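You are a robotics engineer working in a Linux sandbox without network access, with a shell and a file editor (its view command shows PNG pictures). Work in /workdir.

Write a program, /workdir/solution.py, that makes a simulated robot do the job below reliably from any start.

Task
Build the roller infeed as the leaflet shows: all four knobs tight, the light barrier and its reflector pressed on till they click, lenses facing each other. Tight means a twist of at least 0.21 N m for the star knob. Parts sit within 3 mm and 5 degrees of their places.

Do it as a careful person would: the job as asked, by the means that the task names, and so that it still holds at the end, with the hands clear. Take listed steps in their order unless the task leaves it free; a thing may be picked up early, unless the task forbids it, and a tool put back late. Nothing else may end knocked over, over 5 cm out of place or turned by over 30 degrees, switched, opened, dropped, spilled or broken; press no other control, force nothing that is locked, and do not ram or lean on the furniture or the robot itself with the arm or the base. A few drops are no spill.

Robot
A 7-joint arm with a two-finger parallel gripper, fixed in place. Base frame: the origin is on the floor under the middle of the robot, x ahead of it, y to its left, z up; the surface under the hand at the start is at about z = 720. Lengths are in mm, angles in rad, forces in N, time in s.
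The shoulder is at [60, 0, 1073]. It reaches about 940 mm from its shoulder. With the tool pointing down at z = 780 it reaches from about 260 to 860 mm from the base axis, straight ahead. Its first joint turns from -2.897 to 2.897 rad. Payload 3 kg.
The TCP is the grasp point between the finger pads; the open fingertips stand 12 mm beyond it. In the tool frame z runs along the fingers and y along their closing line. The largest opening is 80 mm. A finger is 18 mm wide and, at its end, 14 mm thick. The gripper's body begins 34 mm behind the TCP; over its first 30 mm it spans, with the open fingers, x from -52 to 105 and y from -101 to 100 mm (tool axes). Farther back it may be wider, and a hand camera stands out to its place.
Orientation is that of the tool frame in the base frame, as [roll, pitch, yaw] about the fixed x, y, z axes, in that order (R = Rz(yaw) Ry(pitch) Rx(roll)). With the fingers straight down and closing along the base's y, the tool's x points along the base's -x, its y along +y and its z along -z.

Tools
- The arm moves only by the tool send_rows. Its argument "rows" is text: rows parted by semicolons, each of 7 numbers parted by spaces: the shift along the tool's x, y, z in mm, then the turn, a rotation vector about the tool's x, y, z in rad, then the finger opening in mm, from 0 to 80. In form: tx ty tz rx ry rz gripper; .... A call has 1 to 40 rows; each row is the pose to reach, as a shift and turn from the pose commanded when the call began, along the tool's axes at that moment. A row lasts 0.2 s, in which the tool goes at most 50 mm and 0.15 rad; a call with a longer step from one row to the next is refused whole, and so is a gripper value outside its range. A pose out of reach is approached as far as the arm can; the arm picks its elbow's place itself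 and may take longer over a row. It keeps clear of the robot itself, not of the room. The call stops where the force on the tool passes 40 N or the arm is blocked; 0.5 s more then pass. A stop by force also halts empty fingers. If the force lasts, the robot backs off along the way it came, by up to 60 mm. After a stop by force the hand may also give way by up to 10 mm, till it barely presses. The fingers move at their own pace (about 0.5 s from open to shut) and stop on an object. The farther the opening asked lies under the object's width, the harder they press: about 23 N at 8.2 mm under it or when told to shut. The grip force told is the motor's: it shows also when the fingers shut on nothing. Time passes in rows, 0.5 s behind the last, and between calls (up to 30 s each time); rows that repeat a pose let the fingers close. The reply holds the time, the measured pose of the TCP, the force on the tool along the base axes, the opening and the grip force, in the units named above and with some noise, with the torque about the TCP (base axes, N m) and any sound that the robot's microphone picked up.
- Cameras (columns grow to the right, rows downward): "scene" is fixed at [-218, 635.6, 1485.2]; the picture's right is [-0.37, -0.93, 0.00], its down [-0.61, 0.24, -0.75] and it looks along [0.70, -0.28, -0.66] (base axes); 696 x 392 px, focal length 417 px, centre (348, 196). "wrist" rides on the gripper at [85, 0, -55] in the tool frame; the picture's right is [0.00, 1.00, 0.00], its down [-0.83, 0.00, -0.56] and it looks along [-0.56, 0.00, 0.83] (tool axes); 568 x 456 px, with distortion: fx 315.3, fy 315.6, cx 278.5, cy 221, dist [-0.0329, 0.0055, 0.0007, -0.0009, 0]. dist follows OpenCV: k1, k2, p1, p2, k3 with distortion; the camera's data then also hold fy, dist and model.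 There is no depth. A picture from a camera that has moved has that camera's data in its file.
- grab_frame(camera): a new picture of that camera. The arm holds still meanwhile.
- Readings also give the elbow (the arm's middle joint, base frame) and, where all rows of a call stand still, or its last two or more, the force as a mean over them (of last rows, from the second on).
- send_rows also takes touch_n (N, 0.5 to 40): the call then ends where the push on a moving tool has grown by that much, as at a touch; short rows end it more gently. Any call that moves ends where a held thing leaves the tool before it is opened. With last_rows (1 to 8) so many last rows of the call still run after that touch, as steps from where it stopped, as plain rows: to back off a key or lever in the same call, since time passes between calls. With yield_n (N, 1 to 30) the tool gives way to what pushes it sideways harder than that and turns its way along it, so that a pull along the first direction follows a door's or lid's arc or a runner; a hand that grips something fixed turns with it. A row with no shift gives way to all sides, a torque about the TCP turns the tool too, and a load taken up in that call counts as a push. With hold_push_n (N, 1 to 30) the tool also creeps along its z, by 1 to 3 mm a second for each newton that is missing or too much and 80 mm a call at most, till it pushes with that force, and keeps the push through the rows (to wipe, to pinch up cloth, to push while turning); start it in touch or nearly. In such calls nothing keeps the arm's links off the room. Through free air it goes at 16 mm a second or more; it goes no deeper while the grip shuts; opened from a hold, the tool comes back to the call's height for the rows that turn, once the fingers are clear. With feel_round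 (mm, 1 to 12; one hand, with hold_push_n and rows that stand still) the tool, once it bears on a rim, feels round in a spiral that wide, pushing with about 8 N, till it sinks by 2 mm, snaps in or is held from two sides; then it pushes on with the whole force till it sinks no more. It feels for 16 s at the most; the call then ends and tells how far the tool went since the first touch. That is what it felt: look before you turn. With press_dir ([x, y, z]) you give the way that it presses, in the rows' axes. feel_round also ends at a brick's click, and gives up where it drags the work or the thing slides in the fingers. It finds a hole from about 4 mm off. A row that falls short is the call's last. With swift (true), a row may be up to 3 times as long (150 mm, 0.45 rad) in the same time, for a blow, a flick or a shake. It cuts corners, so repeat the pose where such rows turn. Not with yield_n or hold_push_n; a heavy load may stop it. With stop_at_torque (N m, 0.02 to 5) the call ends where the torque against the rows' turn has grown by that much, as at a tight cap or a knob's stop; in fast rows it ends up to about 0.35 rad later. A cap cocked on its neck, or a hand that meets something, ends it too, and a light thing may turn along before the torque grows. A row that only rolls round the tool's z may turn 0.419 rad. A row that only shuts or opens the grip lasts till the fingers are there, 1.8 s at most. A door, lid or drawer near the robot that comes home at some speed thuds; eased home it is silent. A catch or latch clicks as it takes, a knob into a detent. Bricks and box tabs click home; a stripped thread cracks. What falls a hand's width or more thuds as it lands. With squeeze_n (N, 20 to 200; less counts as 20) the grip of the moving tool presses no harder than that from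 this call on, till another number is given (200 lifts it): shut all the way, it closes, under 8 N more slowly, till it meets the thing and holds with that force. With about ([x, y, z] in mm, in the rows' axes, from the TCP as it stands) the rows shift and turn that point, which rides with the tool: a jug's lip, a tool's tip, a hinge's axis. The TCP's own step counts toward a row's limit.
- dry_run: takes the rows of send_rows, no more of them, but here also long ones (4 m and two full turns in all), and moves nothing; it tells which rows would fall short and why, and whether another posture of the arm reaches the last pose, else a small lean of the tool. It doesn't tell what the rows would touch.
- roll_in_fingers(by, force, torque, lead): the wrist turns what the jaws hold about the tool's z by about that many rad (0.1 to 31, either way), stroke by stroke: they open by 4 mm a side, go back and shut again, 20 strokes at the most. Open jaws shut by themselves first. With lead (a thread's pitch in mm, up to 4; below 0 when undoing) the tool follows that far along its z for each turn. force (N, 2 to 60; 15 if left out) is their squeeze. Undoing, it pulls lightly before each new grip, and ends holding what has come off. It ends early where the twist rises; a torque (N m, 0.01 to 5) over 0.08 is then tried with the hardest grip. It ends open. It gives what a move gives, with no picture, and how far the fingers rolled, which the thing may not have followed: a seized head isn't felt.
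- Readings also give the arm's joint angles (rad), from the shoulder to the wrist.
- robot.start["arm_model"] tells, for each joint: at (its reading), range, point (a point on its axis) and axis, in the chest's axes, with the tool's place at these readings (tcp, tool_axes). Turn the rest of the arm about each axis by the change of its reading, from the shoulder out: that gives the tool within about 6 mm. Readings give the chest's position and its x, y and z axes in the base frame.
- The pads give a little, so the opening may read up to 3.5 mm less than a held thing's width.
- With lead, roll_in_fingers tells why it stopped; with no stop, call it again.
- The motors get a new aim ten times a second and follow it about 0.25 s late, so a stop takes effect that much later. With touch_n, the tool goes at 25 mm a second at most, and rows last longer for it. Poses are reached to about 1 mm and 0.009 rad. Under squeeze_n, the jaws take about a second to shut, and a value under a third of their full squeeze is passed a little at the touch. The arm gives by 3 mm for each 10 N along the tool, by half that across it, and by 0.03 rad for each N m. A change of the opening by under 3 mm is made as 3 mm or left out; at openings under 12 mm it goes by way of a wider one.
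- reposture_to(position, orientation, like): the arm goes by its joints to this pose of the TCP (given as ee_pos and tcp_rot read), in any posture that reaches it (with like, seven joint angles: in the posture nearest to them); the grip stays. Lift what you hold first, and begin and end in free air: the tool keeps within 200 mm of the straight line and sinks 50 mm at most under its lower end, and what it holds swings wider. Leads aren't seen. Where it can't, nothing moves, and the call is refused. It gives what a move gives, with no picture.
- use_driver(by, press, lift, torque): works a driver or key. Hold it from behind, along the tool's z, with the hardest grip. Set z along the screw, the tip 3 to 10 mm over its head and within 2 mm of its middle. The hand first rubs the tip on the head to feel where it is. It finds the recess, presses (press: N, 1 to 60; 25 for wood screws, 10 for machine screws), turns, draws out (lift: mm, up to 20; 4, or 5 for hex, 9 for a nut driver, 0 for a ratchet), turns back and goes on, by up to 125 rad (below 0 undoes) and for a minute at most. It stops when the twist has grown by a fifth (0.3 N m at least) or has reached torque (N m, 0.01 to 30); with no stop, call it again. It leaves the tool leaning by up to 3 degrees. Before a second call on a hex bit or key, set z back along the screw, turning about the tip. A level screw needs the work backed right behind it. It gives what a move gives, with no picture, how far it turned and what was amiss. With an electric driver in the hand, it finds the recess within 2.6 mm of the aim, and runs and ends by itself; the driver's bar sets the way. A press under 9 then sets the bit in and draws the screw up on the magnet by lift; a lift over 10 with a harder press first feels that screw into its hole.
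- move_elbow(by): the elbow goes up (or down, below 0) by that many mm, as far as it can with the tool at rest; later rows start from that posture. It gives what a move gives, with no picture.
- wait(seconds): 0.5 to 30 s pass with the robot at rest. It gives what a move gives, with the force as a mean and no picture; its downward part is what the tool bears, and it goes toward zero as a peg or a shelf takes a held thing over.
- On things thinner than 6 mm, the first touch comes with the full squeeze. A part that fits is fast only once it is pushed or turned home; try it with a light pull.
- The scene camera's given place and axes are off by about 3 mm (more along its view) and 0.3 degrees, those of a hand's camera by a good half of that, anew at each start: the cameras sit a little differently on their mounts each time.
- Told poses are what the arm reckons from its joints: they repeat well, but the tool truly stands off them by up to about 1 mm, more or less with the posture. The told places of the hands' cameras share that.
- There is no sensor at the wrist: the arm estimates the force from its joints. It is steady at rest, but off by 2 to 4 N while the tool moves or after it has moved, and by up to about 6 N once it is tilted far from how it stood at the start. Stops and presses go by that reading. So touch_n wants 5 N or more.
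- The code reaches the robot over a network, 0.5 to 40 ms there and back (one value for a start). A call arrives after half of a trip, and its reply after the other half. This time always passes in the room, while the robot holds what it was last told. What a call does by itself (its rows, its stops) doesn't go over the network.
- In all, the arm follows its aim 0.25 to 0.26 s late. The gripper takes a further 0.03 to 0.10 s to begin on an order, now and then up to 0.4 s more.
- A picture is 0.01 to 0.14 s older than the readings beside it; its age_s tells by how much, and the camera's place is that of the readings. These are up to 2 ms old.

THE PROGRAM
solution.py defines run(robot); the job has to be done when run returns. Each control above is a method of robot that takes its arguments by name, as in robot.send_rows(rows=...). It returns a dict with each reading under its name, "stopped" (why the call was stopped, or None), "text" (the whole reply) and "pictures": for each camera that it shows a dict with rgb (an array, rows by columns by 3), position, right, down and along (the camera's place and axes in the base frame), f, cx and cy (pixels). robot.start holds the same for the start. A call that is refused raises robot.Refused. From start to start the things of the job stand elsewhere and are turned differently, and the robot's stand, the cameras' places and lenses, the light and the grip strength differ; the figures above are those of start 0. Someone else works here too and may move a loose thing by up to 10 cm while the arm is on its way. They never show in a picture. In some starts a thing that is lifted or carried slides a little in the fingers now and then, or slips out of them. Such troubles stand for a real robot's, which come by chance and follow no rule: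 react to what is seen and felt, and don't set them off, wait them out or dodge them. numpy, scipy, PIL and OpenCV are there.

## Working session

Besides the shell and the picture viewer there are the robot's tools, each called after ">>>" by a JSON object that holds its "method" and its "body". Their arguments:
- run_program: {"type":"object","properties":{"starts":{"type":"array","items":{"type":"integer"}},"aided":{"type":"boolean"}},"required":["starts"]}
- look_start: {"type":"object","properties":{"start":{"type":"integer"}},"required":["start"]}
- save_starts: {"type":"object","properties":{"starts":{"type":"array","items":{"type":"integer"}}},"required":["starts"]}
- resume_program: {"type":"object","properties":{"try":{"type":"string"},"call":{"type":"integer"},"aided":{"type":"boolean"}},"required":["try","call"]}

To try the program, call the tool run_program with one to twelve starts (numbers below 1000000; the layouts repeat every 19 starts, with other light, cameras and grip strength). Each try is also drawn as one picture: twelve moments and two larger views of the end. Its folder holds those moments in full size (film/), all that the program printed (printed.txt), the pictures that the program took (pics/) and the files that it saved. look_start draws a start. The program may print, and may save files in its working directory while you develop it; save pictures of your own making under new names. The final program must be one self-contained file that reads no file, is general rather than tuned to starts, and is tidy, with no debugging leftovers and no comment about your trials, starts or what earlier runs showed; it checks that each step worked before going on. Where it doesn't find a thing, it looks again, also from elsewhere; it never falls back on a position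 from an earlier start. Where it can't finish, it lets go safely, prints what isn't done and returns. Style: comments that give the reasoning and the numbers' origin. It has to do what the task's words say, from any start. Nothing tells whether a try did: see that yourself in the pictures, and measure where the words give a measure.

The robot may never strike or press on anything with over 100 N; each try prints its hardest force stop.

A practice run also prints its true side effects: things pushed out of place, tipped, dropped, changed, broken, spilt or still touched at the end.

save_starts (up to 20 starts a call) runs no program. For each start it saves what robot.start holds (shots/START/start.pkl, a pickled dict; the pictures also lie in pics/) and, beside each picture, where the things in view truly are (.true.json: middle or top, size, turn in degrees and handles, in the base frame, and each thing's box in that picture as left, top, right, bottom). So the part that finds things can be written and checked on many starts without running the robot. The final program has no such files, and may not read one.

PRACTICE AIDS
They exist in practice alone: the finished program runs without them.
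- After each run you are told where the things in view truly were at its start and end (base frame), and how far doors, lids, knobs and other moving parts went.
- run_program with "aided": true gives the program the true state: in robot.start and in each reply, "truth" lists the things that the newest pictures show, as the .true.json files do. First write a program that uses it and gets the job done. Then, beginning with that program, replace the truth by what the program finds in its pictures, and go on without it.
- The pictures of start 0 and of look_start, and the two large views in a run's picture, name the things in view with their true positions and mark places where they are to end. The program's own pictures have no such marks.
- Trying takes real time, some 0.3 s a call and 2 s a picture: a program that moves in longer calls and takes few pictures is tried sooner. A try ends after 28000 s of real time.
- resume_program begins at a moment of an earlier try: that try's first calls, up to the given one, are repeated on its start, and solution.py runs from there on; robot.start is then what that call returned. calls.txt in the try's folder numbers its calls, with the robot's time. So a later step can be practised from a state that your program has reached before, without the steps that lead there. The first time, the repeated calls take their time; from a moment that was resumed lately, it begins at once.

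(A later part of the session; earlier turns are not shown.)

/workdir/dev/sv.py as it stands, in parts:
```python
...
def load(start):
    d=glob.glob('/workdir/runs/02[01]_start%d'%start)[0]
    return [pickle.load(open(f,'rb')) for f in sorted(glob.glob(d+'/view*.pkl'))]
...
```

>>> {"method": "run_program", "body": {"starts": [12,13,14,15,16,17,18,0], "aided": true}}

```text
start 12: the program ran to its end; ended at 1584 s after 763 calls; force stops 1, the hardest at 40 N; side effects: none; picture: runs/030_start12/film.png
truly, at the start (base frame, mm): roller frame middle [554.0, 433.0, 748.0], turned -42.0 degrees; roller middle [217.0, 448.0, 741.0], turned 46.0 degrees; roller middle [252.0, 484.0, 741.0], turned 46.0 degrees; roller middle [287.0, 520.0, 741.0], turned 46.0 degrees; roller middle [322.0, 555.0, 741.0], turned 46.0 degrees; roller middle [357.0, 591.0, 741.0], turned 46.0 degrees; roller middle [392.0, 627.0, 741.0], turned 46.0 degrees; guide rail middle [474.0, 267.0, 734.0], turned -48.0 degrees; guide rail middle [346.0, 266.0, 734.0], turned 137.0 degrees; end stop middle [791.0, 186.0, 753.0], turned -144.0 degrees; star knob middle [590.0, 115.0, 735.0], turned 23.0 degrees; star knob middle [602.0, 46.0, 735.0], turned -139.0 degrees; star knob middle [633.0, 205.0, 735.0], turned -64.0 degrees; star knob middle [717.0, 304.0, 735.0], turned 32.0 degrees; light barrier middle [688.0, 245.0, 730.0], turned 16.0 degrees; reflector middle [700.0, 137.0, 728.0], turned 144.0 degrees
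truly, at the end (base frame, mm): roller frame middle [554.0, 433.0, 748.0], turned -42.0 degrees; roller middle [630.0, 366.0, 757.0], turned -42.0 degrees; roller middle [595.0, 397.0, 757.0], turned -42.0 degrees; roller middle [560.0, 428.0, 757.0], turned -42.0 degrees; roller middle [524.0, 459.0, 757.0], turned -42.0 degrees; roller middle [455.0, 522.0, 757.0], turned -42.0 degrees; roller middle [490.0, 491.0, 757.0], turned -42.0 degrees; guide rail middle [575.0, 514.0, 780.0], turned -42.0 degrees; guide rail middle [475.0, 405.0, 780.0], turned 138.0 degrees; end stop middle [659.0, 339.0, 765.0], turned -42.0 degrees; star knob middle [420.0, 449.0, 791.0], turned -156.0 degrees; star knob middle [523.0, 564.0, 791.0], turned 157.0 degrees; star knob middle [628.0, 469.0, 791.0], turned -167.0 degrees; star knob middle [764.0, 311.0, 734.0], turned 31.0 degrees; light barrier middle [688.0, 245.0, 730.0], turned 16.0 degrees; reflector middle [700.0, 137.0, 728.0], turned 144.0 degrees
roller: stopped in row 3: the force on the tool passed its limit at 40 N (the readings are from after the stop); the commanded pose is now the measured one
star knob: the hand has no room to take it
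star knob: the hand has no room to take it
star knob: the hand has no room to take it
star knob: the hand has no room to take it
star knob: the hand has no room to take it
star knob: the hand has no room to take it
star knob: the hand has no room to take it
star knob: the hand has no room to take it
star knob: the hand has no room to take it
star knob: the hand has no room to take it
star knob: the hand has no room to take it
star knob: the hand has no room to take it
star knob: the hand has no room to take it
star knob: the hand has no room to take it
star knob: the hand has no room to take it
Stopped: no try with the star knob worked.
Not mounted: star knob, reflector, light barrier.
calls 763 real 1153 sim 1584 {'grab': 99, 'send': 617, 'repo': 12}

start 13: the program ran to its end; ended at 1572 s after 770 calls; force stops 0; side effects: none; picture: runs/030_start13/film.png
truly, at the start (base frame, mm): roller frame middle [497.0, 300.0, 748.0], turned -44.0 degrees; roller middle [152.0, 279.0, 735.0], turned 63.0 degrees; roller middle [188.0, 397.0, 741.0], turned 36.0 degrees; roller middle [228.0, 426.0, 741.0], turned 36.0 degrees; roller middle [269.0, 455.0, 741.0], turned 36.0 degrees; roller middle [310.0, 485.0, 741.0], turned 36.0 degrees; roller middle [431.0, 600.0, 735.0], turned -159.0 degrees; guide rail middle [386.0, 218.0, 734.0], turned -46.0 degrees; guide rail middle [380.0, 143.0, 734.0], turned 133.0 degrees; end stop middle [595.0, 22.0, 753.0], turned -85.0 degrees; star knob middle [709.0, -44.0, 735.0], turned 71.0 degrees; star knob middle [778.0, 123.0, 735.0], turned -122.0 degrees; star knob middle [770.0, 262.0, 735.0], turned -30.0 degrees; star knob middle [626.0, 131.0, 735.0], turned -78.0 degrees; light barrier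 middle [499.0, -14.0, 730.0], turned 25.0 degrees; reflector middle [697.0, 189.0, 728.0], turned 167.0 degrees
truly, at the end (base frame, mm): roller frame middle [496.0, 300.0, 748.0], turned -44.0 degrees; roller middle [534.0, 261.0, 757.0], turned -45.0 degrees; roller middle [502.0, 296.0, 757.0], turned -45.0 degrees; roller middle [468.0, 328.0, 757.0], turned -45.0 degrees; roller middle [435.0, 361.0, 757.0], turned -44.0 degrees; roller middle [401.0, 394.0, 757.0], turned -45.0 degrees; roller middle [569.0, 229.0, 757.0], turned 136.0 degrees; guide rail middle [521.0, 381.0, 780.0], turned -44.0 degrees; guide rail middle [416.0, 275.0, 780.0], turned 136.0 degrees; end stop middle [596.0, 201.0, 765.0], turned -44.0 degrees; star knob middle [473.0, 432.0, 791.0], turned 20.0 degrees; star knob middle [464.0, 223.0, 791.0], turned -179.0 degrees; star knob middle [572.0, 333.0, 791.0], turned -175.0 degrees; star knob middle [363.0, 321.0, 791.0], turned -160.0 degrees; light barrier middle [525.0, 161.0, 787.0], turned -45.0 degrees; reflector middle [636.0, 274.0, 787.0], turned -45.0 degrees
roller: the hand met something on its way down
roller: how it sits in the fingers can't be told
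roller: how it sits in the fingers can't be told
roller: the part slipped out of the fingers
star knob: it isn't where it was
The roller infeed is built.
calls 770 real 1127 sim 1572 {'grab': 93, 'send': 750, 'repo': 6}

start 14: the program ran to its end; ended at 1535 s after 719 calls; force stops 0; side effects: none; picture: runs/030_start14/film.png
truly, at the start (base frame, mm): roller frame middle [461.0, 493.0, 748.0], turned -47.0 degrees; roller middle [144.0, 542.0, 741.0], turned 48.0 degrees; roller middle [177.0, 579.0, 741.0], turned 48.0 degrees; roller middle [210.0, 616.0, 741.0], turned 48.0 degrees; roller middle [244.0, 653.0, 741.0], turned 48.0 degrees; roller middle [277.0, 691.0, 741.0], turned 48.0 degrees; roller middle [310.0, 728.0, 741.0], turned 48.0 degrees; guide rail middle [342.0, 403.0, 734.0], turned -50.0 degrees; guide rail middle [327.0, 307.0, 734.0], turned 136.0 degrees; end stop middle [728.0, 360.0, 753.0], turned 17.0 degrees; star knob middle [620.0, 348.0, 735.0], turned -134.0 degrees; star knob middle [566.0, 178.0, 735.0], turned -66.0 degrees; star knob middle [729.0, 189.0, 735.0], turned -172.0 degrees; star knob middle [495.0, 157.0, 735.0], turned -55.0 degrees; light barrier middle [595.0, 261.0, 730.0], turned 32.0 degrees; reflector middle [461.0, 277.0, 728.0], turned 33.0 degrees
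truly, at the end (base frame, mm): roller frame middle [460.0, 493.0, 748.0], turned -47.0 degrees; roller middle [531.0, 418.0, 757.0], turned -47.0 degrees; roller middle [498.0, 453.0, 757.0], turned -47.0 degrees; roller middle [465.0, 487.0, 757.0], turned -47.0 degrees; roller middle [401.0, 556.0, 757.0], turned -47.0 degrees; roller middle [369.0, 590.0, 757.0], turned -47.0 degrees; roller middle [433.0, 522.0, 757.0], turned -47.0 degrees; guide rail middle [487.0, 572.0, 780.0], turned -47.0 degrees; guide rail middle [380.0, 471.0, 780.0], turned 133.0 degrees; end stop middle [557.0, 391.0, 765.0], turned -47.0 degrees; star knob middle [440.0, 625.0, 791.0], turned 175.0 degrees; star knob middle [537.0, 522.0, 791.0], turned -126.0 degrees; star knob middle [427.0, 416.0, 791.0], turned -18.0 degrees; star knob middle [328.0, 518.0, 791.0], turned -111.0 degrees; light barrier middle [484.0, 353.0, 787.0], turned -47.0 degrees; reflector middle [599.0, 461.0, 787.0], turned -47.0 degrees
roller: it isn't where it was
guide rail: it didn't go home
guide rail: it didn't go home
reflector: it has turned in the fingers
The roller infeed is built.
calls 719 real 1102 sim 1535 {'grab': 105, 'send': 739, 'repo': 3}

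start 15: the program ran to its end; ended at 1527 s after 734 calls; force stops 0; side effects: none; picture: runs/030_start15/film.png
truly, at the start (base frame, mm): roller frame middle [450.0, 450.0, 748.0], turned -44.0 degrees; roller middle [75.0, 492.0, 741.0], turned 38.0 degrees; roller middle [114.0, 523.0, 741.0], turned 38.0 degrees; roller middle [153.0, 554.0, 741.0], turned 38.0 degrees; roller middle [193.0, 585.0, 741.0], turned 38.0 degrees; roller middle [346.0, 696.0, 735.0], turned 27.0 degrees; roller middle [271.0, 646.0, 741.0], turned 38.0 degrees; guide rail middle [311.0, 385.0, 734.0], turned -50.0 degrees; guide rail middle [243.0, 343.0, 734.0], turned -43.0 degrees; end stop middle [586.0, 202.0, 753.0], turned 155.0 degrees; star knob middle [515.0, 233.0, 735.0], turned -99.0 degrees; star knob middle [397.0, 218.0, 735.0], turned 166.0 degrees; star knob middle [656.0, 155.0, 735.0], turned 41.0 degrees; star knob middle [553.0, 73.0, 735.0], turned 91.0 degrees; light barrier middle [717.0, 314.0, 730.0], turned 57.0 degrees; reflector middle [494.0, 119.0, 728.0], turned 93.0 degrees
truly, at the end (base frame, mm): roller frame middle [450.0, 449.0, 748.0], turned -44.0 degrees; roller middle [523.0, 379.0, 757.0], turned -44.0 degrees; roller middle [489.0, 412.0, 757.0], turned -44.0 degrees; roller middle [455.0, 444.0, 757.0], turned -44.0 degrees; roller middle [422.0, 477.0, 757.0], turned -44.0 degrees; roller middle [387.0, 509.0, 757.0], turned -44.0 degrees; roller middle [354.0, 542.0, 757.0], turned -44.0 degrees; guide rail middle [473.0, 530.0, 780.0], turned -44.0 degrees; guide rail middle [370.0, 423.0, 780.0], turned 136.0 degrees; end stop middle [551.0, 351.0, 765.0], turned 136.0 degrees; star knob middle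 [525.0, 482.0, 791.0], turned -165.0 degrees; star knob middle [318.0, 471.0, 791.0], turned 68.0 degrees; star knob middle [418.0, 371.0, 791.0], turned -165.0 degrees; star knob middle [425.0, 581.0, 791.0], turned 27.0 degrees; light barrier middle [480.0, 310.0, 787.0], turned -44.0 degrees; reflector middle [589.0, 424.0, 787.0], turned -44.0 degrees
star knob: it isn't where it was
The roller infeed is built.
calls 734 real 1117 sim 1527 {'grab': 99, 'send': 722, 'repo': 6}

start 16: the program ran to its end; ended at 1474 s after 714 calls; force stops 0; side effects: none; picture: runs/030_start16/film.png
truly, at the start (base frame, mm): roller frame middle [492.0, 477.0, 748.0], turned -41.0 degrees; roller middle [108.0, 508.0, 735.0], turned -143.0 degrees; roller middle [195.0, 591.0, 741.0], turned 39.0 degrees; roller middle [234.0, 622.0, 741.0], turned 39.0 degrees; roller middle [273.0, 654.0, 741.0], turned 39.0 degrees; roller middle [312.0, 685.0, 741.0], turned 39.0 degrees; roller middle [350.0, 717.0, 741.0], turned 39.0 degrees; guide rail middle [336.0, 422.0, 734.0], turned -40.0 degrees; guide rail middle [286.0, 350.0, 734.0], turned 131.0 degrees; end stop middle [647.0, 329.0, 753.0], turned 134.0 degrees; star knob middle [436.0, 201.0, 735.0], turned -44.0 degrees; star knob middle [530.0, 145.0, 735.0], turned 179.0 degrees; star knob middle [579.0, 209.0, 735.0], turned -22.0 degrees; star knob middle [604.0, 96.0, 735.0], turned 34.0 degrees; light barrier middle [497.0, 272.0, 730.0], turned -92.0 degrees; reflector middle [678.0, 227.0, 728.0], turned -76.0 degrees
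truly, at the end (base frame, mm): roller frame middle [491.0, 476.0, 748.0], turned -41.0 degrees; roller middle [569.0, 411.0, 757.0], turned 140.0 degrees; roller middle [532.0, 440.0, 757.0], turned -41.0 degrees; roller middle [497.0, 471.0, 757.0], turned -41.0 degrees; roller middle [426.0, 533.0, 757.0], turned -41.0 degrees; roller middle [391.0, 563.0, 757.0], turned -41.0 degrees; roller middle [462.0, 503.0, 757.0], turned -41.0 degrees; guide rail middle [510.0, 558.0, 780.0], turned -40.0 degrees; guide rail middle [414.0, 446.0, 780.0], turned 139.0 degrees; end stop middle [598.0, 385.0, 765.0], turned 140.0 degrees; star knob middle [457.0, 605.0, 791.0], turned -156.0 degrees; star knob middle [566.0, 515.0, 791.0], turned 50.0 degrees; star knob middle [358.0, 488.0, 791.0], turned -81.0 degrees; star knob middle [466.0, 397.0, 791.0], turned -24.0 degrees; light barrier middle [530.0, 339.0, 787.0], turned -41.0 degrees; reflector middle [632.0, 460.0, 787.0], turned -41.0 degrees
star knob: the part slipped out of the fingers
The roller infeed is built.
calls 714 real 997 sim 1474 {'grab': 80, 'send': 670, 'repo': 6}

start 17: the program ran to its end; ended at 1681 s after 909 calls; force stops 0; side effects: none; picture: runs/030_start17/film.png
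truly, at the start (base frame, mm): roller frame middle [447.0, 403.0, 748.0], turned -49.0 degrees; roller middle [183.0, 351.0, 735.0], turned 136.0 degrees; roller middle [120.0, 444.0, 741.0], turned 51.0 degrees; roller middle [151.0, 482.0, 741.0], turned 51.0 degrees; roller middle [183.0, 521.0, 741.0], turned 51.0 degrees; roller middle [215.0, 560.0, 741.0], turned 51.0 degrees; roller middle [352.0, 719.0, 735.0], turned 175.0 degrees; guide rail middle [390.0, 200.0, 734.0], turned -44.0 degrees; guide rail middle [292.0, 222.0, 734.0], turned 134.0 degrees; end stop middle [617.0, 222.0, 753.0], turned 89.0 degrees; star knob middle [581.0, 50.0, 735.0], turned -3.0 degrees; star knob middle [532.0, 169.0, 735.0], turned 71.0 degrees; star knob middle [701.0, 144.0, 735.0], turned -73.0 degrees; star knob middle [498.0, -4.0, 735.0], turned 131.0 degrees; light barrier middle [782.0, 234.0, 730.0], turned -157.0 degrees; reflector middle [382.0, 66.0, 728.0], turned -46.0 degrees
truly, at the end (base frame, mm): roller frame middle [447.0, 402.0, 748.0], turned -49.0 degrees; roller middle [422.0, 432.0, 757.0], turned 131.0 degrees; roller middle [483.0, 361.0, 757.0], turned -49.0 degrees; roller middle [451.0, 396.0, 757.0], turned -49.0 degrees; roller middle [390.0, 468.0, 757.0], turned -49.0 degrees; roller middle [359.0, 503.0, 757.0], turned -49.0 degrees; roller middle [514.0, 325.0, 757.0], turned 131.0 degrees; guide rail middle [477.0, 481.0, 780.0], turned -49.0 degrees; guide rail middle [365.0, 383.0, 780.0], turned 131.0 degrees; end stop middle [539.0, 295.0, 765.0], turned 131.0 degrees; star knob middle [408.0, 328.0, 791.0], turned -163.0 degrees; star knob middle [316.0, 435.0, 791.0], turned -179.0 degrees; star knob middle [433.0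, 537.0, 791.0], turned 132.0 degrees; star knob middle [526.0, 430.0, 791.0], turned 53.0 degrees; light barrier middle [464.0, 262.0, 787.0], turned -49.0 degrees; reflector middle [584.0, 365.0, 787.0], turned -49.0 degrees
The roller infeed is built.
calls 909 real 1106 sim 1681 {'grab': 84, 'send': 758, 'repo': 6}

start 18: the program ran to its end; ended at 1432 s after 683 calls; force stops 0; side effects: none; picture: runs/030_start18/film.png
truly, at the start (base frame, mm): roller frame middle [577.0, 399.0, 748.0], turned -48.0 degrees; roller middle [243.0, 408.0, 741.0], turned 44.0 degrees; roller middle [278.0, 443.0, 741.0], turned 44.0 degrees; roller middle [314.0, 478.0, 741.0], turned 44.0 degrees; roller middle [350.0, 513.0, 741.0], turned 44.0 degrees; roller middle [386.0, 548.0, 741.0], turned 44.0 degrees; roller middle [425.0, 740.0, 735.0], turned -84.0 degrees; guide rail middle [459.0, 292.0, 734.0], turned -42.0 degrees; guide rail middle [421.0, 234.0, 734.0], turned 140.0 degrees; end stop middle [882.0, 272.0, 753.0], turned -155.0 degrees; star knob middle [641.0, 0.0, 735.0], turned -149.0 degrees; star knob middle [665.0, 85.0, 735.0], turned 93.0 degrees; star knob middle [761.0, 249.0, 735.0], turned 20.0 degrees; star knob middle [578.0, 172.0, 735.0], turned 16.0 degrees; light barrier middle [761.0, 147.0, 730.0], turned 112.0 degrees; reflector middle [782.0, 24.0, 728.0], turned -40.0 degrees
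truly, at the end (base frame, mm): roller frame middle [576.0, 398.0, 748.0], turned -48.0 degrees; roller middle [612.0, 358.0, 757.0], turned -48.0 degrees; roller middle [580.0, 392.0, 757.0], turned -48.0 degrees; roller middle [549.0, 428.0, 757.0], turned -48.0 degrees; roller middle [518.0, 462.0, 757.0], turned -48.0 degrees; roller middle [486.0, 497.0, 757.0], turned -48.0 degrees; roller middle [645.0, 323.0, 757.0], turned -48.0 degrees; guide rail middle [604.0, 477.0, 780.0], turned -48.0 degrees; guide rail middle [494.0, 378.0, 780.0], turned 132.0 degrees; end stop middle [670.0, 294.0, 765.0], turned 132.0 degrees; star knob middle [653.0, 426.0, 791.0], turned -174.0 degrees; star knob middle [558.0, 530.0, 791.0], turned -125.0 degrees; star knob middle [539.0, 323.0, 791.0], turned -177.0 degrees; star knob middle [444.0, 426.0, 791.0], turned -126.0 degrees; light barrier middle [597.0, 258.0, 787.0], turned -48.0 degrees; reflector middle [714.0, 364.0, 787.0], turned -48.0 degrees
The roller infeed is built.
calls 683 real 1048 sim 1432 {'grab': 84, 'send': 702, 'repo': 3}

start 0: the program ran to its end; ended at 306 s after 175 calls; force stops 1, the hardest at 40 N; side effects: none; picture: runs/030_start0/film.png
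truly, at the start (base frame, mm): roller frame middle [574.0, 394.0, 748.0], turned -45.0 degrees; roller middle [194.0, 463.0, 741.0], turned 44.0 degrees; roller middle [230.0, 498.0, 741.0], turned 44.0 degrees; roller middle [266.0, 533.0, 741.0], turned 44.0 degrees; roller middle [273.0, 319.0, 735.0], turned -135.0 degrees; roller middle [325.0, 616.0, 741.0], turned 44.0 degrees; roller middle [466.0, 727.0, 735.0], turned -12.0 degrees; guide rail middle [410.0, 357.0, 734.0], turned -49.0 degrees; guide rail middle [376.0, 304.0, 734.0], turned 138.0 degrees; end stop middle [878.0, 148.0, 753.0], turned 66.0 degrees; star knob middle [722.0, 63.0, 735.0], turned -27.0 degrees; star knob middle [784.0, 254.0, 735.0], turned 107.0 degrees; star knob middle [574.0, 104.0, 735.0], turned -34.0 degrees; star knob middle [735.0, 212.0, 735.0], turned 115.0 degrees; light barrier middle [638.0, 135.0, 730.0], turned -55.0 degrees; reflector middle [668.0, 11.0, 728.0], turned -136.0 degrees
truly, at the end (base frame, mm): roller frame middle [574.0, 394.0, 748.0], turned -45.0 degrees; roller middle [194.0, 464.0, 741.0], turned 44.0 degrees; roller middle [394.0, 288.0, 735.0], turned -173.0 degrees; roller middle [512.0, 455.0, 757.0], turned -45.0 degrees; roller middle [546.0, 422.0, 757.0], turned 135.0 degrees; roller middle [479.0, 488.0, 757.0], turned -45.0 degrees; roller middle [579.0, 388.0, 757.0], turned -45.0 degrees; guide rail middle [412.0, 358.0, 734.0], turned -49.0 degrees; guide rail middle [332.0, 261.0, 734.0], turned 110.0 degrees; end stop middle [878.0, 148.0, 753.0], turned 66.0 degrees; star knob middle [722.0, 63.0, 735.0], turned -27.0 degrees; star knob middle [784.0, 254.0, 735.0], turned 107.0 degrees; star knob middle [574.0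, 104.0, 735.0], turned -34.0 degrees; star knob middle [735.0, 212.0, 735.0], turned 115.0 degrees; light barrier middle [638.0, 135.0, 730.0], turned -55.0 degrees; reflector middle [668.0, 11.0, 728.0], turned -136.0 degrees
roller: the part slipped out of the fingers
roller: stopped in row 4: the force on the tool passed its limit at 40 N (the readings are from after the stop); the commanded pose is now the measured one
roller: no place to set it down
roller: no place to set it down
roller: no place to set it down
roller: no place to set it down
roller: no place to set it down
roller: no place to set it down
roller: no place to set it down
roller: no place to set it down
roller: no place to set it down
roller: no place to set it down
roller: no place to set it down
roller: no place to set it down
roller: no place to set it down
roller: no place to set it down
roller: no place to set it down
Stopped: no try with the roller worked.
Not mounted: roller, roller, end stop, guide rail, guide rail, star knob, star knob, star knob, star knob, reflector, light barrier.
calls 175 real 309 sim 306 {'grab': 31, 'send': 84, 'repo': 3}
```

```bash
cd /workdir && n=$(grep -n "FILL seat4" runs/030_start0/log.txt | cut -d: -f1); sed -n $n,\$p runs/030_start0/log.txt | cut -c1-270 | awk '!seen[substr($0,16)]++' | head -90
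```

```text
 155  266  252 === FILL seat4 roller
 155  266  252 plan [[] seat4] -> None  
 155  274  252 plan [[roller@[229.1 497.7 741. ] roller@[198.4 467.  741. ]] seat4] -> [roller@[229.1 497.7 741. ] Move(hold [  0.   -65.     4.     2.22   2.22   0.  ] w8 take 23.8 leave 23.8 goal [400.   220.   735.    -0.    -0.    -2.38] lean 0 stop)]  
 155  277  252 plan [[roller@[229.1 497.7 741. ]] seat4] -> [roller@[229.1 497.7 741. ] Move(hold [  0.   -65.     4.     2.22   2.22   0.  ] w8 take 23.8 leave 23.8 goal [400.   220.   735.    -0.    -0.    -2.38] lean 0 stop)]  
 156  279  259   . send 14  [241.1, 486.2, 844.9] F [-1.3, -0.4, 0.5] Tz 0.06 gap 36.4 q3 0.24 
 156  279  259 travel [[240.39 486.07 844.48   2.87  -1.22   0.07]] -> None  err [ 0.41 -0.5  -0.4  -1.73 -0.19  3.03]
 157  279  261   . send 3  [241.0, 486.2, 844.8] F [-1.4, 1.2, -0.5] Tz 0.03 gap 79.9 q3 0.24 
 158  280  261 confirm [roller@[228.7 498.3 741. ] [v158]] -> True [Fit(0.85/172) Fit(0.83/174)]x6 moved [-0.07 -0.72 -0.    0.    0.    0.  ] truth off [-1.3  0.3  0. ] yaw 44.0 tilt 0
 158  284  261 plan [[roller@[228.7 498.3 741. ]] seat4] -> [roller@[228.7 498.3 741. ] Move(hold [  0.   -65.     4.     2.22   2.22   0.  ] w8 take 23.8 leave 23.8 goal [400.   220.   735.    -0.    -0.    -2.38] lean 0 stop)]  
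 159  285  264   . send 4  [184.1, 545.6, 780.8] F [-1.3, 0.7, -0.5] Tz 0.05 gap 23.8 q3 0.23 
 159  285  264 travel [[183.62 545.16 780.     2.89  -1.23   0.  ]] -> None  err [ 0.02 -0.5  -0.5  -3.6   4.5   1.24]
 160  287  264 confirm [roller@[228.9 498.1 741. ] [v158 v160]] -> True [Fit(0.92/332) Fit(0.98/161)]x6 moved [-0.05  0.31 -0.    0.   -0.   -0.  ] truth off [-1.1  0.1 -0. ] yaw 44.0 tilt 0
 161  288  267   . send 9 {'touch_n': 8} [183.9, 545.1, 745.5] F [-1.6, 0.4, 0.5] Tz 0.02 gap 23.8 q3 0.20 
 162  289  268   . send 3 {'squeeze_n': 200} [183.7, 545.3, 745.7] F [-1.2, -0.4, 2.9] Tz 0.01 gap 7.6 q3 0.21 
 163  289  270   . send 5 {'touch_n': 12} [184.0, 545.4, 765.2] F [-1.3, -0.5, -0.8] Tz -0.02 gap 7.6 q3 0.23 
 163  289  270 lift [20 Move(hold [  0.   -65.     4.     2.22   2.22   0.  ] w8 take 23.8 leave 23.8 goal [400.   220.   735.    -0.    -0.    -2.38] lean 0 stop)] -> True  
 164  292  274   . send 20  [354.8, 266.8, 777.4] F [-1.4, 1.2, -0.5] Tz 0.12 gap 7.6 q3 0.15 
 164  292  274 travel [[354.89 266.9  777.51   2.89  -1.23   0.01] roller@[228.9 498.1 741. ] [[  0.   -65.     4.     2.22   2.22   0.  ] [  0.   -65.07   4.51  -2.22  -2.22  -0.  ] 7.80 6.50]] -> None  err [ 0.01  0.13  0.11 -3.6  -1.89  3.23]
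 165  293  274 see_hold [v165] -> None [Fit(0.10/176) Fit(0.93/197)]x3 slid [ 2.74  0.4  -1.7  -0.   -0.34 -0.  ] truth off [-0.2 -0.5  0.9] yaw 44.0 tilt 20
 166  293  276   . send 6  [353.9, 267.9, 761.4] F [-2.6, 0.6, -0.8] Tz 0.06 gap 7.6 q3 -0.19  stops so far: 1, the hardest at 40 N stopped in row 4: the force on the tool passed its limit at 40 N (the readings are from after the stop); the commanded pose is now t
 166  294  276 plan [[roller@[398.9 220.2 747.2]] seat4 0] -> None  
 167  296  281   . send 20  [490.8, 210.7, 1080.0] F [-2.3, 1.5, -0.3] Tz 0.09 gap 7.6 q3 -0.16  stops so far: 1, the hardest at 40 N
 167  296  281 travel [[ 491.26  210.75 1080.      0.71   -3.06   -0.  ] roller@[398.9 220.2 747.2] [[  0.   -65.     4.     2.22   2.22   0.  ] [ -0.41 -67.07   1.98  -2.04  -2.03  -0.35] 7.80 6.50]] -> None  err [ 0.43  0.16  0.    3.59 -0.99  2.96]
 169  298  284   . send 11  [374.8, 362.6, 1080.2] F [-1.3, 1.6, -1.3] Tz 0.09 gap 7.6 q3 0.04  stops so far: 1, the hardest at 40 N
 169  298  284 travel [[ 375.15  362.05 1080.      1.3    -2.86   -0.  ] roller@[398.9 220.2 747.2] [[  0.   -65.     4.     2.22   2.22   0.  ] [ -0.41 -67.07   1.98  -2.04  -2.03  -0.35] 7.80 6.50]] -> None  err [-0.18  0.5  -0.2  -0.59 -4.    2.95]
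 170  299  284 plan [[roller@[ 333.6  315.8 1055.3]] seat4 0] -> None  
 170  299  284 plan [[roller@[ 333.6  315.8 1055.3]] seat4 1] -> None  
 171  305  294   . send 40 {'touch_n': 6} [375.5, 361.8, 882.5] F [-1.9, -0.2, -1.3] Tz 0.17 gap 7.6 q3 0.07  stops so far: 1, the hardest at 40 N
 172  307  300   . send 34 {'touch_n': 6} [376.0, 362.2, 760.3] F [-1.2, 0.4, 1.8] Tz 0.15 gap 7.6 q3 0.00  stops so far: 1, the hardest at 40 N stopped in row 27: the force on the tool changed by as much as was asked; the commanded pose now lies on the row's line, as f
 173  308  301   . send 3  [376.0, 362.2, 760.2] F [-1.5, 0.6, 1.2] Tz 0.13 gap 17.5 q3 0.00  stops so far: 1, the hardest at 40 N
 174  308  303   . send 6  [375.5, 362.1, 795.2] F [-2.3, 1.3, -0.3] Tz 0.06 gap 17.5 q3 0.01  stops so far: 1, the hardest at 40 N
 175  309  306   . send 14  [373.8, 361.4, 1079.9] F [-2.3, 0.4, -0.1] Tz 0.11 gap 17.5 q3 0.01  stops so far: 1, the hardest at 40 N
 175  309  306 travel [[ 375.6   361.66 1080.      1.3    -2.86   -0.  ]] -> None  err [ 0.5   0.5   0.1   0.59 -2.    1.71]
```

View /workdir/runs/030_start0/film.png

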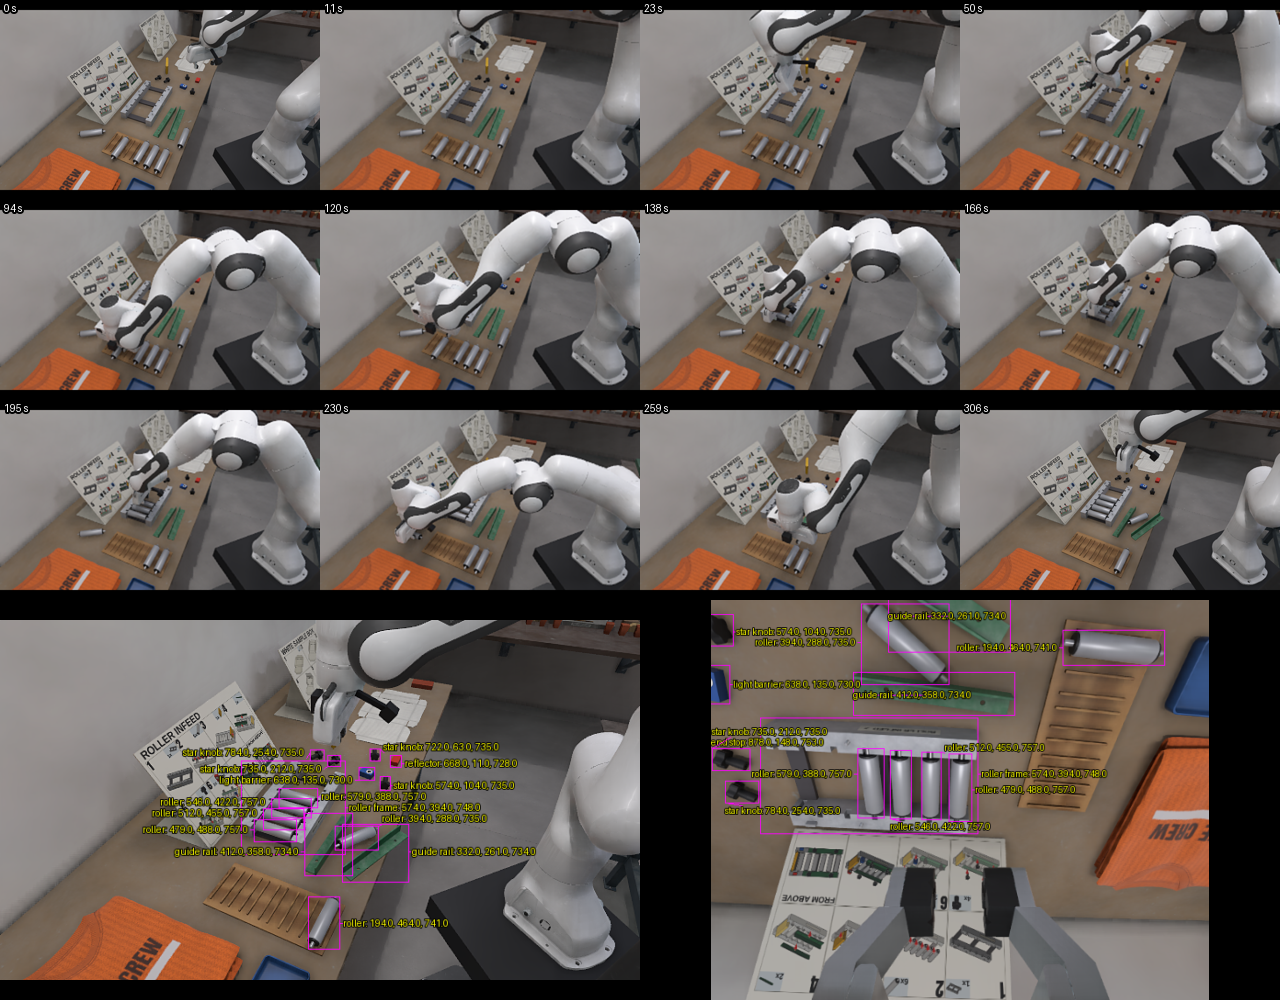

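```bash
cd /workdir && grep -n "find_missing\|confirm \[roller@\[\(19\|22\|23\)" runs/030_start0/log.txt | cut -c1-290 | head -30; n=$(grep -n "slipped" runs/030_start0/log.txt | head -1 | cut -d: -f1); sed -n $((n-3)),$((n+3))p runs/030_start0/log.txt | cut -c1-250
```

```text
43:  53  140   63 find_missing [[v3 v7 v11 v16] [[580.06 344.02 720.     0.     0.    -0.78] [1150 720 72]]] -> True [Fit(0.83/269) Fit(0.60/161)]x66 missing []; last [('light barrier@[637.5 134.5 729.8]', array([-0.,  1.,  0.]), 'truth off [-0.5 -0.5 -0.2] yaw -55.0 tilt 90')]
71:  70  175  115 confirm [roller@[198.4 467.  741. ] [v70]] -> True [Fit(0.66/47) Fit(0.65/40)]x6 moved [-6.78  0.83 -0.    0.    0.    0.04] truth off [ 4.4  3.  -0. ] yaw 44.0 tilt 0
72:  70  176  115 confirm [roller@[229.1 497.7 741. ] [v65 v70]] -> True [Fit(0.91/211) Fit(0.80/93)]x6 moved [-0.24 -0.06  0.   -0.    0.    0.  ] truth off [-0.9 -0.3  0. ] yaw 44.0 tilt 0
75:  70  178  115 find_missing [[v65 v67 v70] [[324.2 617.3 720.    0.    0.    0. ] [480 480 72]]] -> True [Fit(0.88/365) Fit(0.88/365)]x1 missing []; last [('roller@[323.9 616.  741. ]', array([-0.,  0.,  1.]), 'truth off [-1.1  0.   0. ] yaw 44.0 tilt 0')]
227: 158  280  261 confirm [roller@[228.7 498.3 741. ] [v158]] -> True [Fit(0.85/172) Fit(0.83/174)]x6 moved [-0.07 -0.72 -0.    0.    0.    0.  ] truth off [-1.3  0.3  0. ] yaw 44.0 tilt 0
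231: 160  287  264 confirm [roller@[228.9 498.1 741. ] [v158 v160]] -> True [Fit(0.92/332) Fit(0.98/161)]x6 moved [-0.05  0.31 -0.    0.   -0.   -0.  ] truth off [-1.1  0.1 -0. ] yaw 44.0 tilt 0
  58  164   93   . send 8 {'touch_n': 8} [324.5, 616.6, 744.7] F [-0.6, 0.4, 0.3] Tz 0.07 gap 46.1 q3 -0.08 
  59  164   94   . send 3 {'squeeze_n': 200} [324.5, 616.5, 744.8] F [-0.5, 0.0, 0.2] Tz 0.09 gap 29.3 q3 -0.08 
  60  165   96   . send 5 {'touch_n': 12} [324.2, 617.3, 767.6] F [-2.6, 0.0, 4.5] Tz 0.1 gap 0.0 q3 -0.10  stopped in row 5: the held thing left the tool; the commanded pose is now the measured one
  60  165   96 lift [20 Move(hold [ 0.    0.    4.    2.22 -2.22  0.  ] w30 take 46 leave 46 goal [478.28 487.15 756.81  -0.    -0.    -0.78] lean 0 SEAT)] RAISED Setback('the part slipped out of the fingers') []
  61  166   98   . send 6 {'touch_n': 15} [323.5, 616.8, 799.3] F [-0.9, 1.3, 0.1] Tz 0.09 gap 0.0 q3 -0.10 
  62  168  103   . send 21  [269.9, 619.5, 933.0] F [-0.7, 0.5, -0.8] Tz 0.13 gap 0.0 q3 -0.54 
  62  168  103 travel [[270.05 619.18 933.14  -0.05  -3.04  -0.  ]] -> None  err [0.15 0.31 0.16 4.5  3.83 4.5 ]
```

```bash
cd /workdir && n=$(grep -n "passed its limit" runs/030_start12/log.txt | head -1 | cut -d: -f1); sed -n $((n-12)),$((n+12))p runs/030_start12/log.txt | cut -c1-270; echo; n=$(grep -n "FILL seat12" runs/030_start12/log.txt | cut -d: -f1); sed -n $n,$((n+50))p runs/030_start12/log.txt | grep -v "\. send\|travel" | cut -c1-250
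```

```text
  52  162   62 plan [[] seat0] -> None  
  52  163   62 plan [[roller@[357.9 591.9 735. ] roller@[393.  627.8 735. ] roller@[322.7 555.9 735. ] roller@[287.6 520.1 735. ]] seat0] -> [roller@[357.9 591.9 735. ] Move(hold [0.   0.   4.   2.22 2.22 0.  ] w30 take 36 leave 46 goal [455.82 522.78 755.15   0.    -0.
  52  164   62 plan [[roller@[357.9 591.9 735. ]] seat0] -> [roller@[357.9 591.9 735. ] Move(hold [0.   0.   4.   2.22 2.22 0.  ] w30 take 36 leave 46 goal [455.82 522.78 755.15   0.    -0.     2.41] lean 0 SEAT)]  
  53  168   89   . send 13  [370.1, 580.2, 837.7] F [-0.9, 0.4, 1.5] Tz -0.09 gap 80.1 q3 -0.17 
  53  168   89 travel [[370.68 579.66 838.56   2.89  -1.18   0.07]] -> None  err [-0.5   0.03  0.5   3.5   4.5   1.87]
  54  170   89 confirm [roller@[356.  592.3 735. ] [v54]] -> True [Fit(0.90/173) Fit(0.85/171)]x6 moved [ 1.05 -1.63  0.   -0.   -0.    0.  ] truth off [-1.   1.3 -6. ] yaw 46.0 tilt 0
  54  170   89 plan [[roller@[356.  592.3 735. ]] seat0] -> [roller@[356.  592.3 735. ] Move(hold [0.   0.   4.   2.22 2.22 0.  ] w30 take 36 leave 46 goal [455.82 522.78 755.15   0.    -0.     2.41] lean 0 SEAT)]  
  55  170   91   . send 3  [355.8, 592.4, 773.4] F [-0.7, 0.3, 1.0] Tz 0.01 gap 36.6 q3 -0.12 
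  55  170   91 travel [[356.   592.26 774.    -2.91   1.19   0.  ]] -> None  err [-0.24  0.04  0.5  -0.59 -2.   -0.63]
  56  172   91 confirm [roller@[356.7 591.3 738.4] [v54 v56]] -> True [Fit(0.86/408) Fit(0.86/235)]x6 moved [ 0.14  1.19  3.4   0.    0.   -0.  ] truth off [-0.3  0.3 -2.6] yaw 46.0 tilt 0
  57  172   94   . send 8 {'touch_n': 8} [356.6, 591.7, 743.1] F [-0.7, -0.5, 2.2] Tz 0.04 gap 36.6 q3 -0.11 
  58  173   95   . send 3 {'squeeze_n': 200} [356.6, 592.0, 742.3] F [-1.2, 0.7, 2.8] Tz -0.03 gap 32.4 q3 -0.11 
  59  173   96   . send 5 {'touch_n': 12} [356.4, 591.5, 743.8] F [-0.3, 0.3, -0.8] Tz 0.0 gap 29.1 q3 -0.11  stops so far: 1, the hardest at 40 N stopped in row 3: the force on the tool passed its limit at 40 N (the readings are from after the stop); the commanded pose
  59  173   96 lift [20 Move(hold [0.   0.   4.   2.22 2.22 0.  ] w30 take 36 leave 46 goal [455.82 522.78 755.15   0.    -0.     2.41] lean 0 SEAT)] RAISED Setback('stopped in row 3: the force on the tool passed its limit at 40 N (the readings are from after the stop);
  59  173   96 plan [[roller@[356.7 591.3 739.1]] seat0 0] -> [roller@[356.7 591.3 739.1] Move(hold [ 0.   -0.35  4.7   2.22  2.22 -0.  ] w30 take None leave 46 goal [455.82 522.78 755.15   0.    -0.     2.41] lean 0 SEAT)]  
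  60  175  100   . send 16  [455.8, 522.7, 818.5] F [-1.2, -0.2, 0.0] Tz 0.06 gap 29.1 q3 -0.43  stops so far: 1, the hardest at 40 N
  60  175  100 travel [[456.05 523.04 817.85  -1.27   2.87   0.  ] roller@[356.7 591.3 739.1] [[0.   0.   4.   2.22 2.22 0.  ] [ 0.   -0.35  4.7   2.22  2.22 -0.  ] 30 0.50]] -> None  err [ 0.42 -0.04 -0.5  -0.87 -2.35  3.95]
  61  175  100 see_hold [v61] -> None [Fit(0.81/221) Fit(0.81/221)]x2 slid [-0.38 -0.05 -0.76  0.   -0.01  0.  ] truth off [ 0.9  0.7 -1.4] yaw -42.0 tilt 1
  61  176  100 frame_in [v61] -> [554.04 433.1  718.26  -0.     0.    -0.74] [Fit(0.96/141) Fit(0.96/141)]x1 d [ 0.03 -0.78  0.2  -0.8  -0.37 -6.73]
  62  176  102   . send 5  [455.1, 522.2, 787.8] F [-0.1, 0.1, -0.5] Tz -0.05 gap 29.1 q3 -0.41  stops so far: 1, the hardest at 40 N
  63  177  102 see_hold [v63] -> None [Fit(0.79/222) Fit(0.79/218)]x2 slid [ 0.08  0.14  0.2  -0.   -0.   -0.  ] truth off [ 0.   1.2 -1.3] yaw -42.0 tilt 1
  63  177  102 frame_in [v63] -> [554.36 433.63 717.85  -0.     0.    -0.74] [Fit(1.00/111) Fit(1.00/111)]x1 d [-0.09 -0.18 -0.21 -0.93 -0.33 -0.95]
  64  179  103   . send 2  [456.0, 523.3, 787.2] F [0.8, 0.0, 0.6] Tz -0.1 gap 29.1 q3 -0.40  stops so far: 1, the hardest at 40 N
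  65  180  107   . send 18 {'touch_n': 6} [456.3, 523.1, 759.2] F [-1.0, 1.0, 2.6] Tz 0.1 gap 29.1 q3 -0.38  stops so far: 1, the hardest at 40 N stopped in row 16: the force on the tool changed by as much as was asked; the commanded pose now lies on the row's line, as 
  65  180  107 lower [[455.73 522.84 754.9    0.     0.     2.41] 0] -> None  off [-0.15 -0.51  0.16  0.   -0.   -0.  ]

 587  962 1202 === FILL seat12 star knob
 587  962 1202 plan [[] seat12] -> None  
 587  970 1202 plan [[star knob@[717.8 304.8 734.1]] seat12] -> [star knob@[717.8 304.8 734.1] Move(hold [ 1.04  3.86 20.7   1.56 -0.21 -0.21] w41 take 57.4 leave 57.4 goal [777.52 321.02 734.1    1.42  -0.79  -0.79] lean 15 stop)]  
 587  978 1202 plan [[star knob@[717.8 304.8 734.1]] seat12] -> [star knob@[717.8 304.8 734.1] Move(hold [ 1.04  3.86 20.7   1.56 -0.21 -0.21] w41 take 57.4 leave 57.4 goal [777.52 321.02 734.1    1.42  -0.79  -0.79] lean 15 stop)]  
 589  982 1223   . repo 1  [726.0, 288.7, 837.8] F [2.0, 1.8, 0.0] Tz -0.15 gap 45.9 q3 -0.00  stops so far: 1, the hardest at 40 N
 591  983 1224 confirm [star knob@[718.5 304.  734.1] [v591]] -> True [Fit(0.80/94) Fit(0.81/102)]x6 moved [ 1.03 -0.   -0.13 -0.    0.    0.  ] truth off [ 1.5 -0.  -0.9] yaw 32.0 tilt 90
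 591  991 1224 plan [[star knob@[718.5 304.  734.1]] seat12] -> [star knob@[718.5 304.  734.1] Move(hold [ 1.04  3.86 20.7   1.56 -0.21 -0.21] w41 take 51.4 leave 57.4 goal [777.52 321.02 734.1    1.42  -0.79  -0.79] lean 15 stop)]  
 593  993 1234 confirm [star knob@[718.7 303.9 734.1] [v591 v593]] -> True [Fit(0.68/234) Fit(0.65/136)]x6 moved [ 0.2  -0.   -0.09 -0.   -0.    0.  ] truth off [ 1.7 -0.1 -0.9] yaw 32.0 tilt 90
 596  995 1239 lift [20 Move(hold [ 1.04  3.86 20.7   1.56 -0.21 -0.21] w41 take 51.4 leave 57.4 goal [777.52 321.02 734.1    1.42  -0.79  -0.79] lean 15 stop)] -> True  
 598  997 1241 see_hold [v598] -> None [Fit(0.53/149) Fit(0.71/146)]x7 slid [ 0.01 -0.96  0.56 -0.01 -0.08 -0.04] truth off [ 1.  -0.7 -2.5] yaw -122.0 tilt 90
 600  999 1243 see_hold [v600] -> None [Fit(0.77/149) Fit(0.77/149)]x2 slid [ 0.17 -0.12  0.24 -0.    0.   -0.  ] truth off [ 1.5 -1.  -2.2] yaw 128.0 tilt 91
 602 1001 1246 lower [[777.52 321.02 734.1    1.42  -0.79  -0.79] 1.50] -> None  off [ 0.22  0.06 -0.97 -0.    0.01 -0.  ]
 605 1002 1249 confirm [star knob@[762.8 316.3 727.9] [v605]] -> True [Fit(0.59/132) Fit(0.59/132)]x5 moved [-0.18 -8.7  -5.21 -0.13 -0.18  0.05] truth off [-1.2  5.3 -6.1] yaw 31.0 tilt 77
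 605 1002 1249 plan [[] seat12] -> None  
 605 1002 1249 plan [[star knob@[762.8 316.3 727.9]] seat12] -> None  
 605 1003 1249 plan [[star knob@[762.8 316.3 727.9]] seat12] -> None  
 608 1005 1255 confirm [star knob@[765.1 312.8 729. ] [v608]] -> True [Fit(0.71/93) Fit(0.73/92)]x6 moved [ 0.89 -0.6  -0.41 -0.08  0.16 -0.01] truth off [ 1.1  1.8 -5. ] yaw 31.0 tilt 77
 608 1005 1255 plan [[star knob@[765.1 312.8 729. ]] seat12] -> None  
 611 1007 1262   . repo 1  [723.1, 355.2, 933.6] F [-0.4, 0.6, -0.1] Tz -0.12 gap 79.8 q3 0.03  stops so far: 1, the hardest at 40 N
 616 1010 1271   . repo 1  [804.5, 279.5, 933.7] F [2.2, 1.6, -0.2] Tz -0.23 gap 79.8 q3 -0.01  stops so far: 1, the hardest at 40 N
 617 1012 1271 confirm [star knob@[764.7 312.6 729. ] [v612 v614 v617]] -> True [Fit(0.81/167) Fit(0.88/50)]x6 moved [ 0.06 -0.09  0.47 -0.   -0.01 -0.  ] truth off [ 0.7  1.6 -5. ] yaw 31.0 tilt 77
 617 1012 1271 confirm [reflector@[700.8 138.2 725.1] [v612 v617]] -> True [Fit(0.98/92) Fit(0.98/51)]x6 moved [-0.49 -2.66  0.03  0.   -0.   -0.  ] truth off [ 0.8  1.2 -2.9] yaw 144.0 tilt 90
 617 1013 1271 confirm [light barrier@[689.1 246.1 727.4] [v612 v614 v617]] -> True [Fit(0.90/176) Fit(0.85/55)]x6 moved [ 0.36 -2.27 -0.09  0.   -0.01  0.02] truth off [ 1.1  1.1 -2.6] yaw 16.0 tilt 90
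 617 1013 1271 review [[v612 v614 v617]] -> None  3
 617 1013 1271 find_missing [[v612 v614 v617] [[762.76 316.29 720.     0.     0.     0.  ] [480 480 72]]] -> True  missing []; last [('light barrier@[689.1 246.1 727.4]', array([ 0.02,  1.  , -0.  ]), 'truth off [ 1.1  1.1 -2.6] yaw 16.0 tilt 90')]
 617 1013 1271 search [[762.76 316.29 727.89]] -> None  
```

```bash
cd /workdir/dev && for f in ../runs/0{28,29,30}_start*/; do python - "$f" <<'EOF'
import pickle,sys,numpy as np
from scipy.spatial.transform import Rotation as R
np.set_printoptions(suppress=True,precision=2,linewidth=200)
S=pickle.load(open(sys.argv[1]+'state00.pkl','rb')); F=S['frame']; M=S['mount']
print(sys.argv[1][8:], 'frame z %.2f'%F[2,3], 'tilt',F[2,:2]*1e3,'mount',M[:3,3],R.from_matrix(M[:3,:3]).as_rotvec()*1e3, [round(T[2,3],1) for n,T in S['loose'] if n=='roller'])
EOF
done
```

```text
028_start0/ frame z 719.78 tilt [ 0.85 -2.22] mount [-1.07  2.06 -0.19] [ 0.14 -0.83 -0.35] [np.float64(741.0), np.float64(741.0), np.float64(735.0), np.float64(741.0), np.float64(741.0), np.float64(735.0)]
028_start1/ frame z 719.52 tilt [-0.23  0.9 ] mount [1.59 0.8  1.66] [1.26 0.82 0.19] [np.float64(735.0), np.float64(741.0), np.float64(741.0), np.float64(741.0), np.float64(741.0), np.float64(741.0)]
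028_start2/ frame z 719.69 tilt [ 0.6  -0.33] mount [-0.11 -1.07 -0.11] [ 1.67  2.6  -1.94] [np.float64(735.0), np.float64(741.0), np.float64(741.0), np.float64(741.0), np.float64(735.0), np.float64(741.0)]
028_start3/ frame z 719.82 tilt [ 0.22 -2.72] mount [ 1.37  1.77 -3.15] [-0.77  0.64  0.84] [np.float64(741.0), np.float64(741.0), np.float64(741.0), np.float64(741.0), np.float64(735.0), np.float64(741.0)]
029_start10/ frame z 719.46 tilt [-0.56 -1.36] mount [-0.22  1.58 -0.78] [-1.61  2.11 -2.08] [np.float64(741.0), np.float64(741.0), np.float64(741.0), np.float64(741.0), np.float64(741.0), np.float64(741.0)]
029_start11/ frame z 720.04 tilt [-0.71  1.33] mount [ 0.12  2.39 -0.55] [-1.18 -0.59 -0.11] [np.float64(741.0), np.float64(741.0), np.float64(741.0), np.float64(741.0), np.float64(741.0), np.float64(735.0)]
029_start4/ frame z 720.17 tilt [ 0.71 -1.62] mount [ 0.52 -0.41  2.24] [ 2.32  1.08 -1.47] [np.float64(741.0), np.float64(741.0), np.float64(741.0), np.float64(741.0), np.float64(741.0), np.float64(741.0)]
029_start5/ frame z 719.47 tilt [ 0.43 -0.24] mount [-0.05 -0.83  0.35] [-2.79 -0.56 -0.41] [np.float64(741.0), np.float64(741.0), np.float64(735.0), np.float64(741.0), np.float64(741.0), np.float64(735.0)]
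029_start6/ frame z 720.27 tilt [ 0.09 -2.07] mount [ 0.3  -1.21 -2.22] [ 1.12  0.16 -4.3 ] [np.float64(741.0), np.float64(741.0), np.float64(741.0), np.float64(741.0), np.float64(741.0), np.float64(735.0)]
029_start7/ frame z 720.81 tilt [-0.73 -0.75] mount [ 1.88  0.84 -3.51] [1.61 1.84 0.12] [np.float64(741.0), np.float64(741.0), np.float64(741.0), np.float64(741.0), np.float64(741.0), np.float64(735.0)]
029_start8/ frame z 719.68 tilt [ 0.31 -0.89] mount [-1.85  0.62 -1.28] [-2.5   1.4  -2.56] [np.float64(735.0), np.float64(741.0), np.float64(741.0), np.float64(741.0), np.float64(741.0), np.float64(735.0)]
029_start9/ frame z 720.17 tilt [ 0.22 -0.28] mount [0.15 0.97 1.78] [-2.17  1.05  0.5 ] [np.float64(741.0), np.float64(741.0), np.float64(741.0), np.float64(741.0), np.float64(741.0), np.float64(741.0)]
030_start0/ frame z 719.93 tilt [ 0.94 -1.81] mount [-1.14  2.15 -0.32] [ 0.38 -0.45 -1.  ] [np.float64(741.0), np.float64(741.0), np.float64(735.0), np.float64(741.0), np.float64(741.0), np.float64(735.0)]
030_start12/ frame z 718.06 tilt [-0.7  0.5] mount [ 0.84  0.44 -0.64] [-0.55 -1.16 -2.91] [np.float64(735.0), np.float64(735.0), np.float64(735.0), np.float64(735.0), np.float64(735.0), np.float64(735.0)]
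030_start13/ frame z 719.15 tilt [-0.36  0.43] mount [-0.32  0.16 -0.96] [-0.24  0.35  1.77] [np.float64(741.0), np.float64(741.0), np.float64(741.0), np.float64(735.0), np.float64(741.0), np.float64(735.0)]
030_start14/ frame z 718.40 tilt [0.45 1.83] mount [-1.03 -0.68  2.48] [-0.94  2.97 -1.55] [np.float64(741.0), np.float64(741.0), np.float64(741.0), np.float64(741.0), np.float64(741.0), np.float64(741.0)]
030_start15/ frame z 718.93 tilt [ 0.61 -1.89] mount [-1.65 -0.01 -0.31] [-1.01  2.31 -0.3 ] [np.float64(741.0), np.float64(741.0), np.float64(741.0), np.float64(741.0), np.float64(741.0), np.float64(735.0)]
030_start16/ frame z 720.28 tilt [-0.18 -1.43] mount [ 1.35  0.64 -4.09] [ 0.41 -0.   -1.04] [np.float64(735.0), np.float64(741.0), np.float64(741.0), np.float64(741.0), np.float64(741.0), np.float64(741.0)]
030_start17/ frame z 719.92 tilt [-0.19  2.65] mount [ 0.48  2.85 -1.33] [-1.94 -2.22 -0.08] [np.float64(735.0), np.float64(741.0), np.float64(741.0), np.float64(741.0), np.float64(741.0), np.float64(735.0)]
030_start18/ frame z 719.54 tilt [ 1.07 -0.77] mount [-0.63 -0.   -1.07] [-3.17 -1.38  1.96] [np.float64(741.0), np.float64(741.0), np.float64(741.0), np.float64(741.0), np.float64(741.0), np.float64(735.0)]
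```

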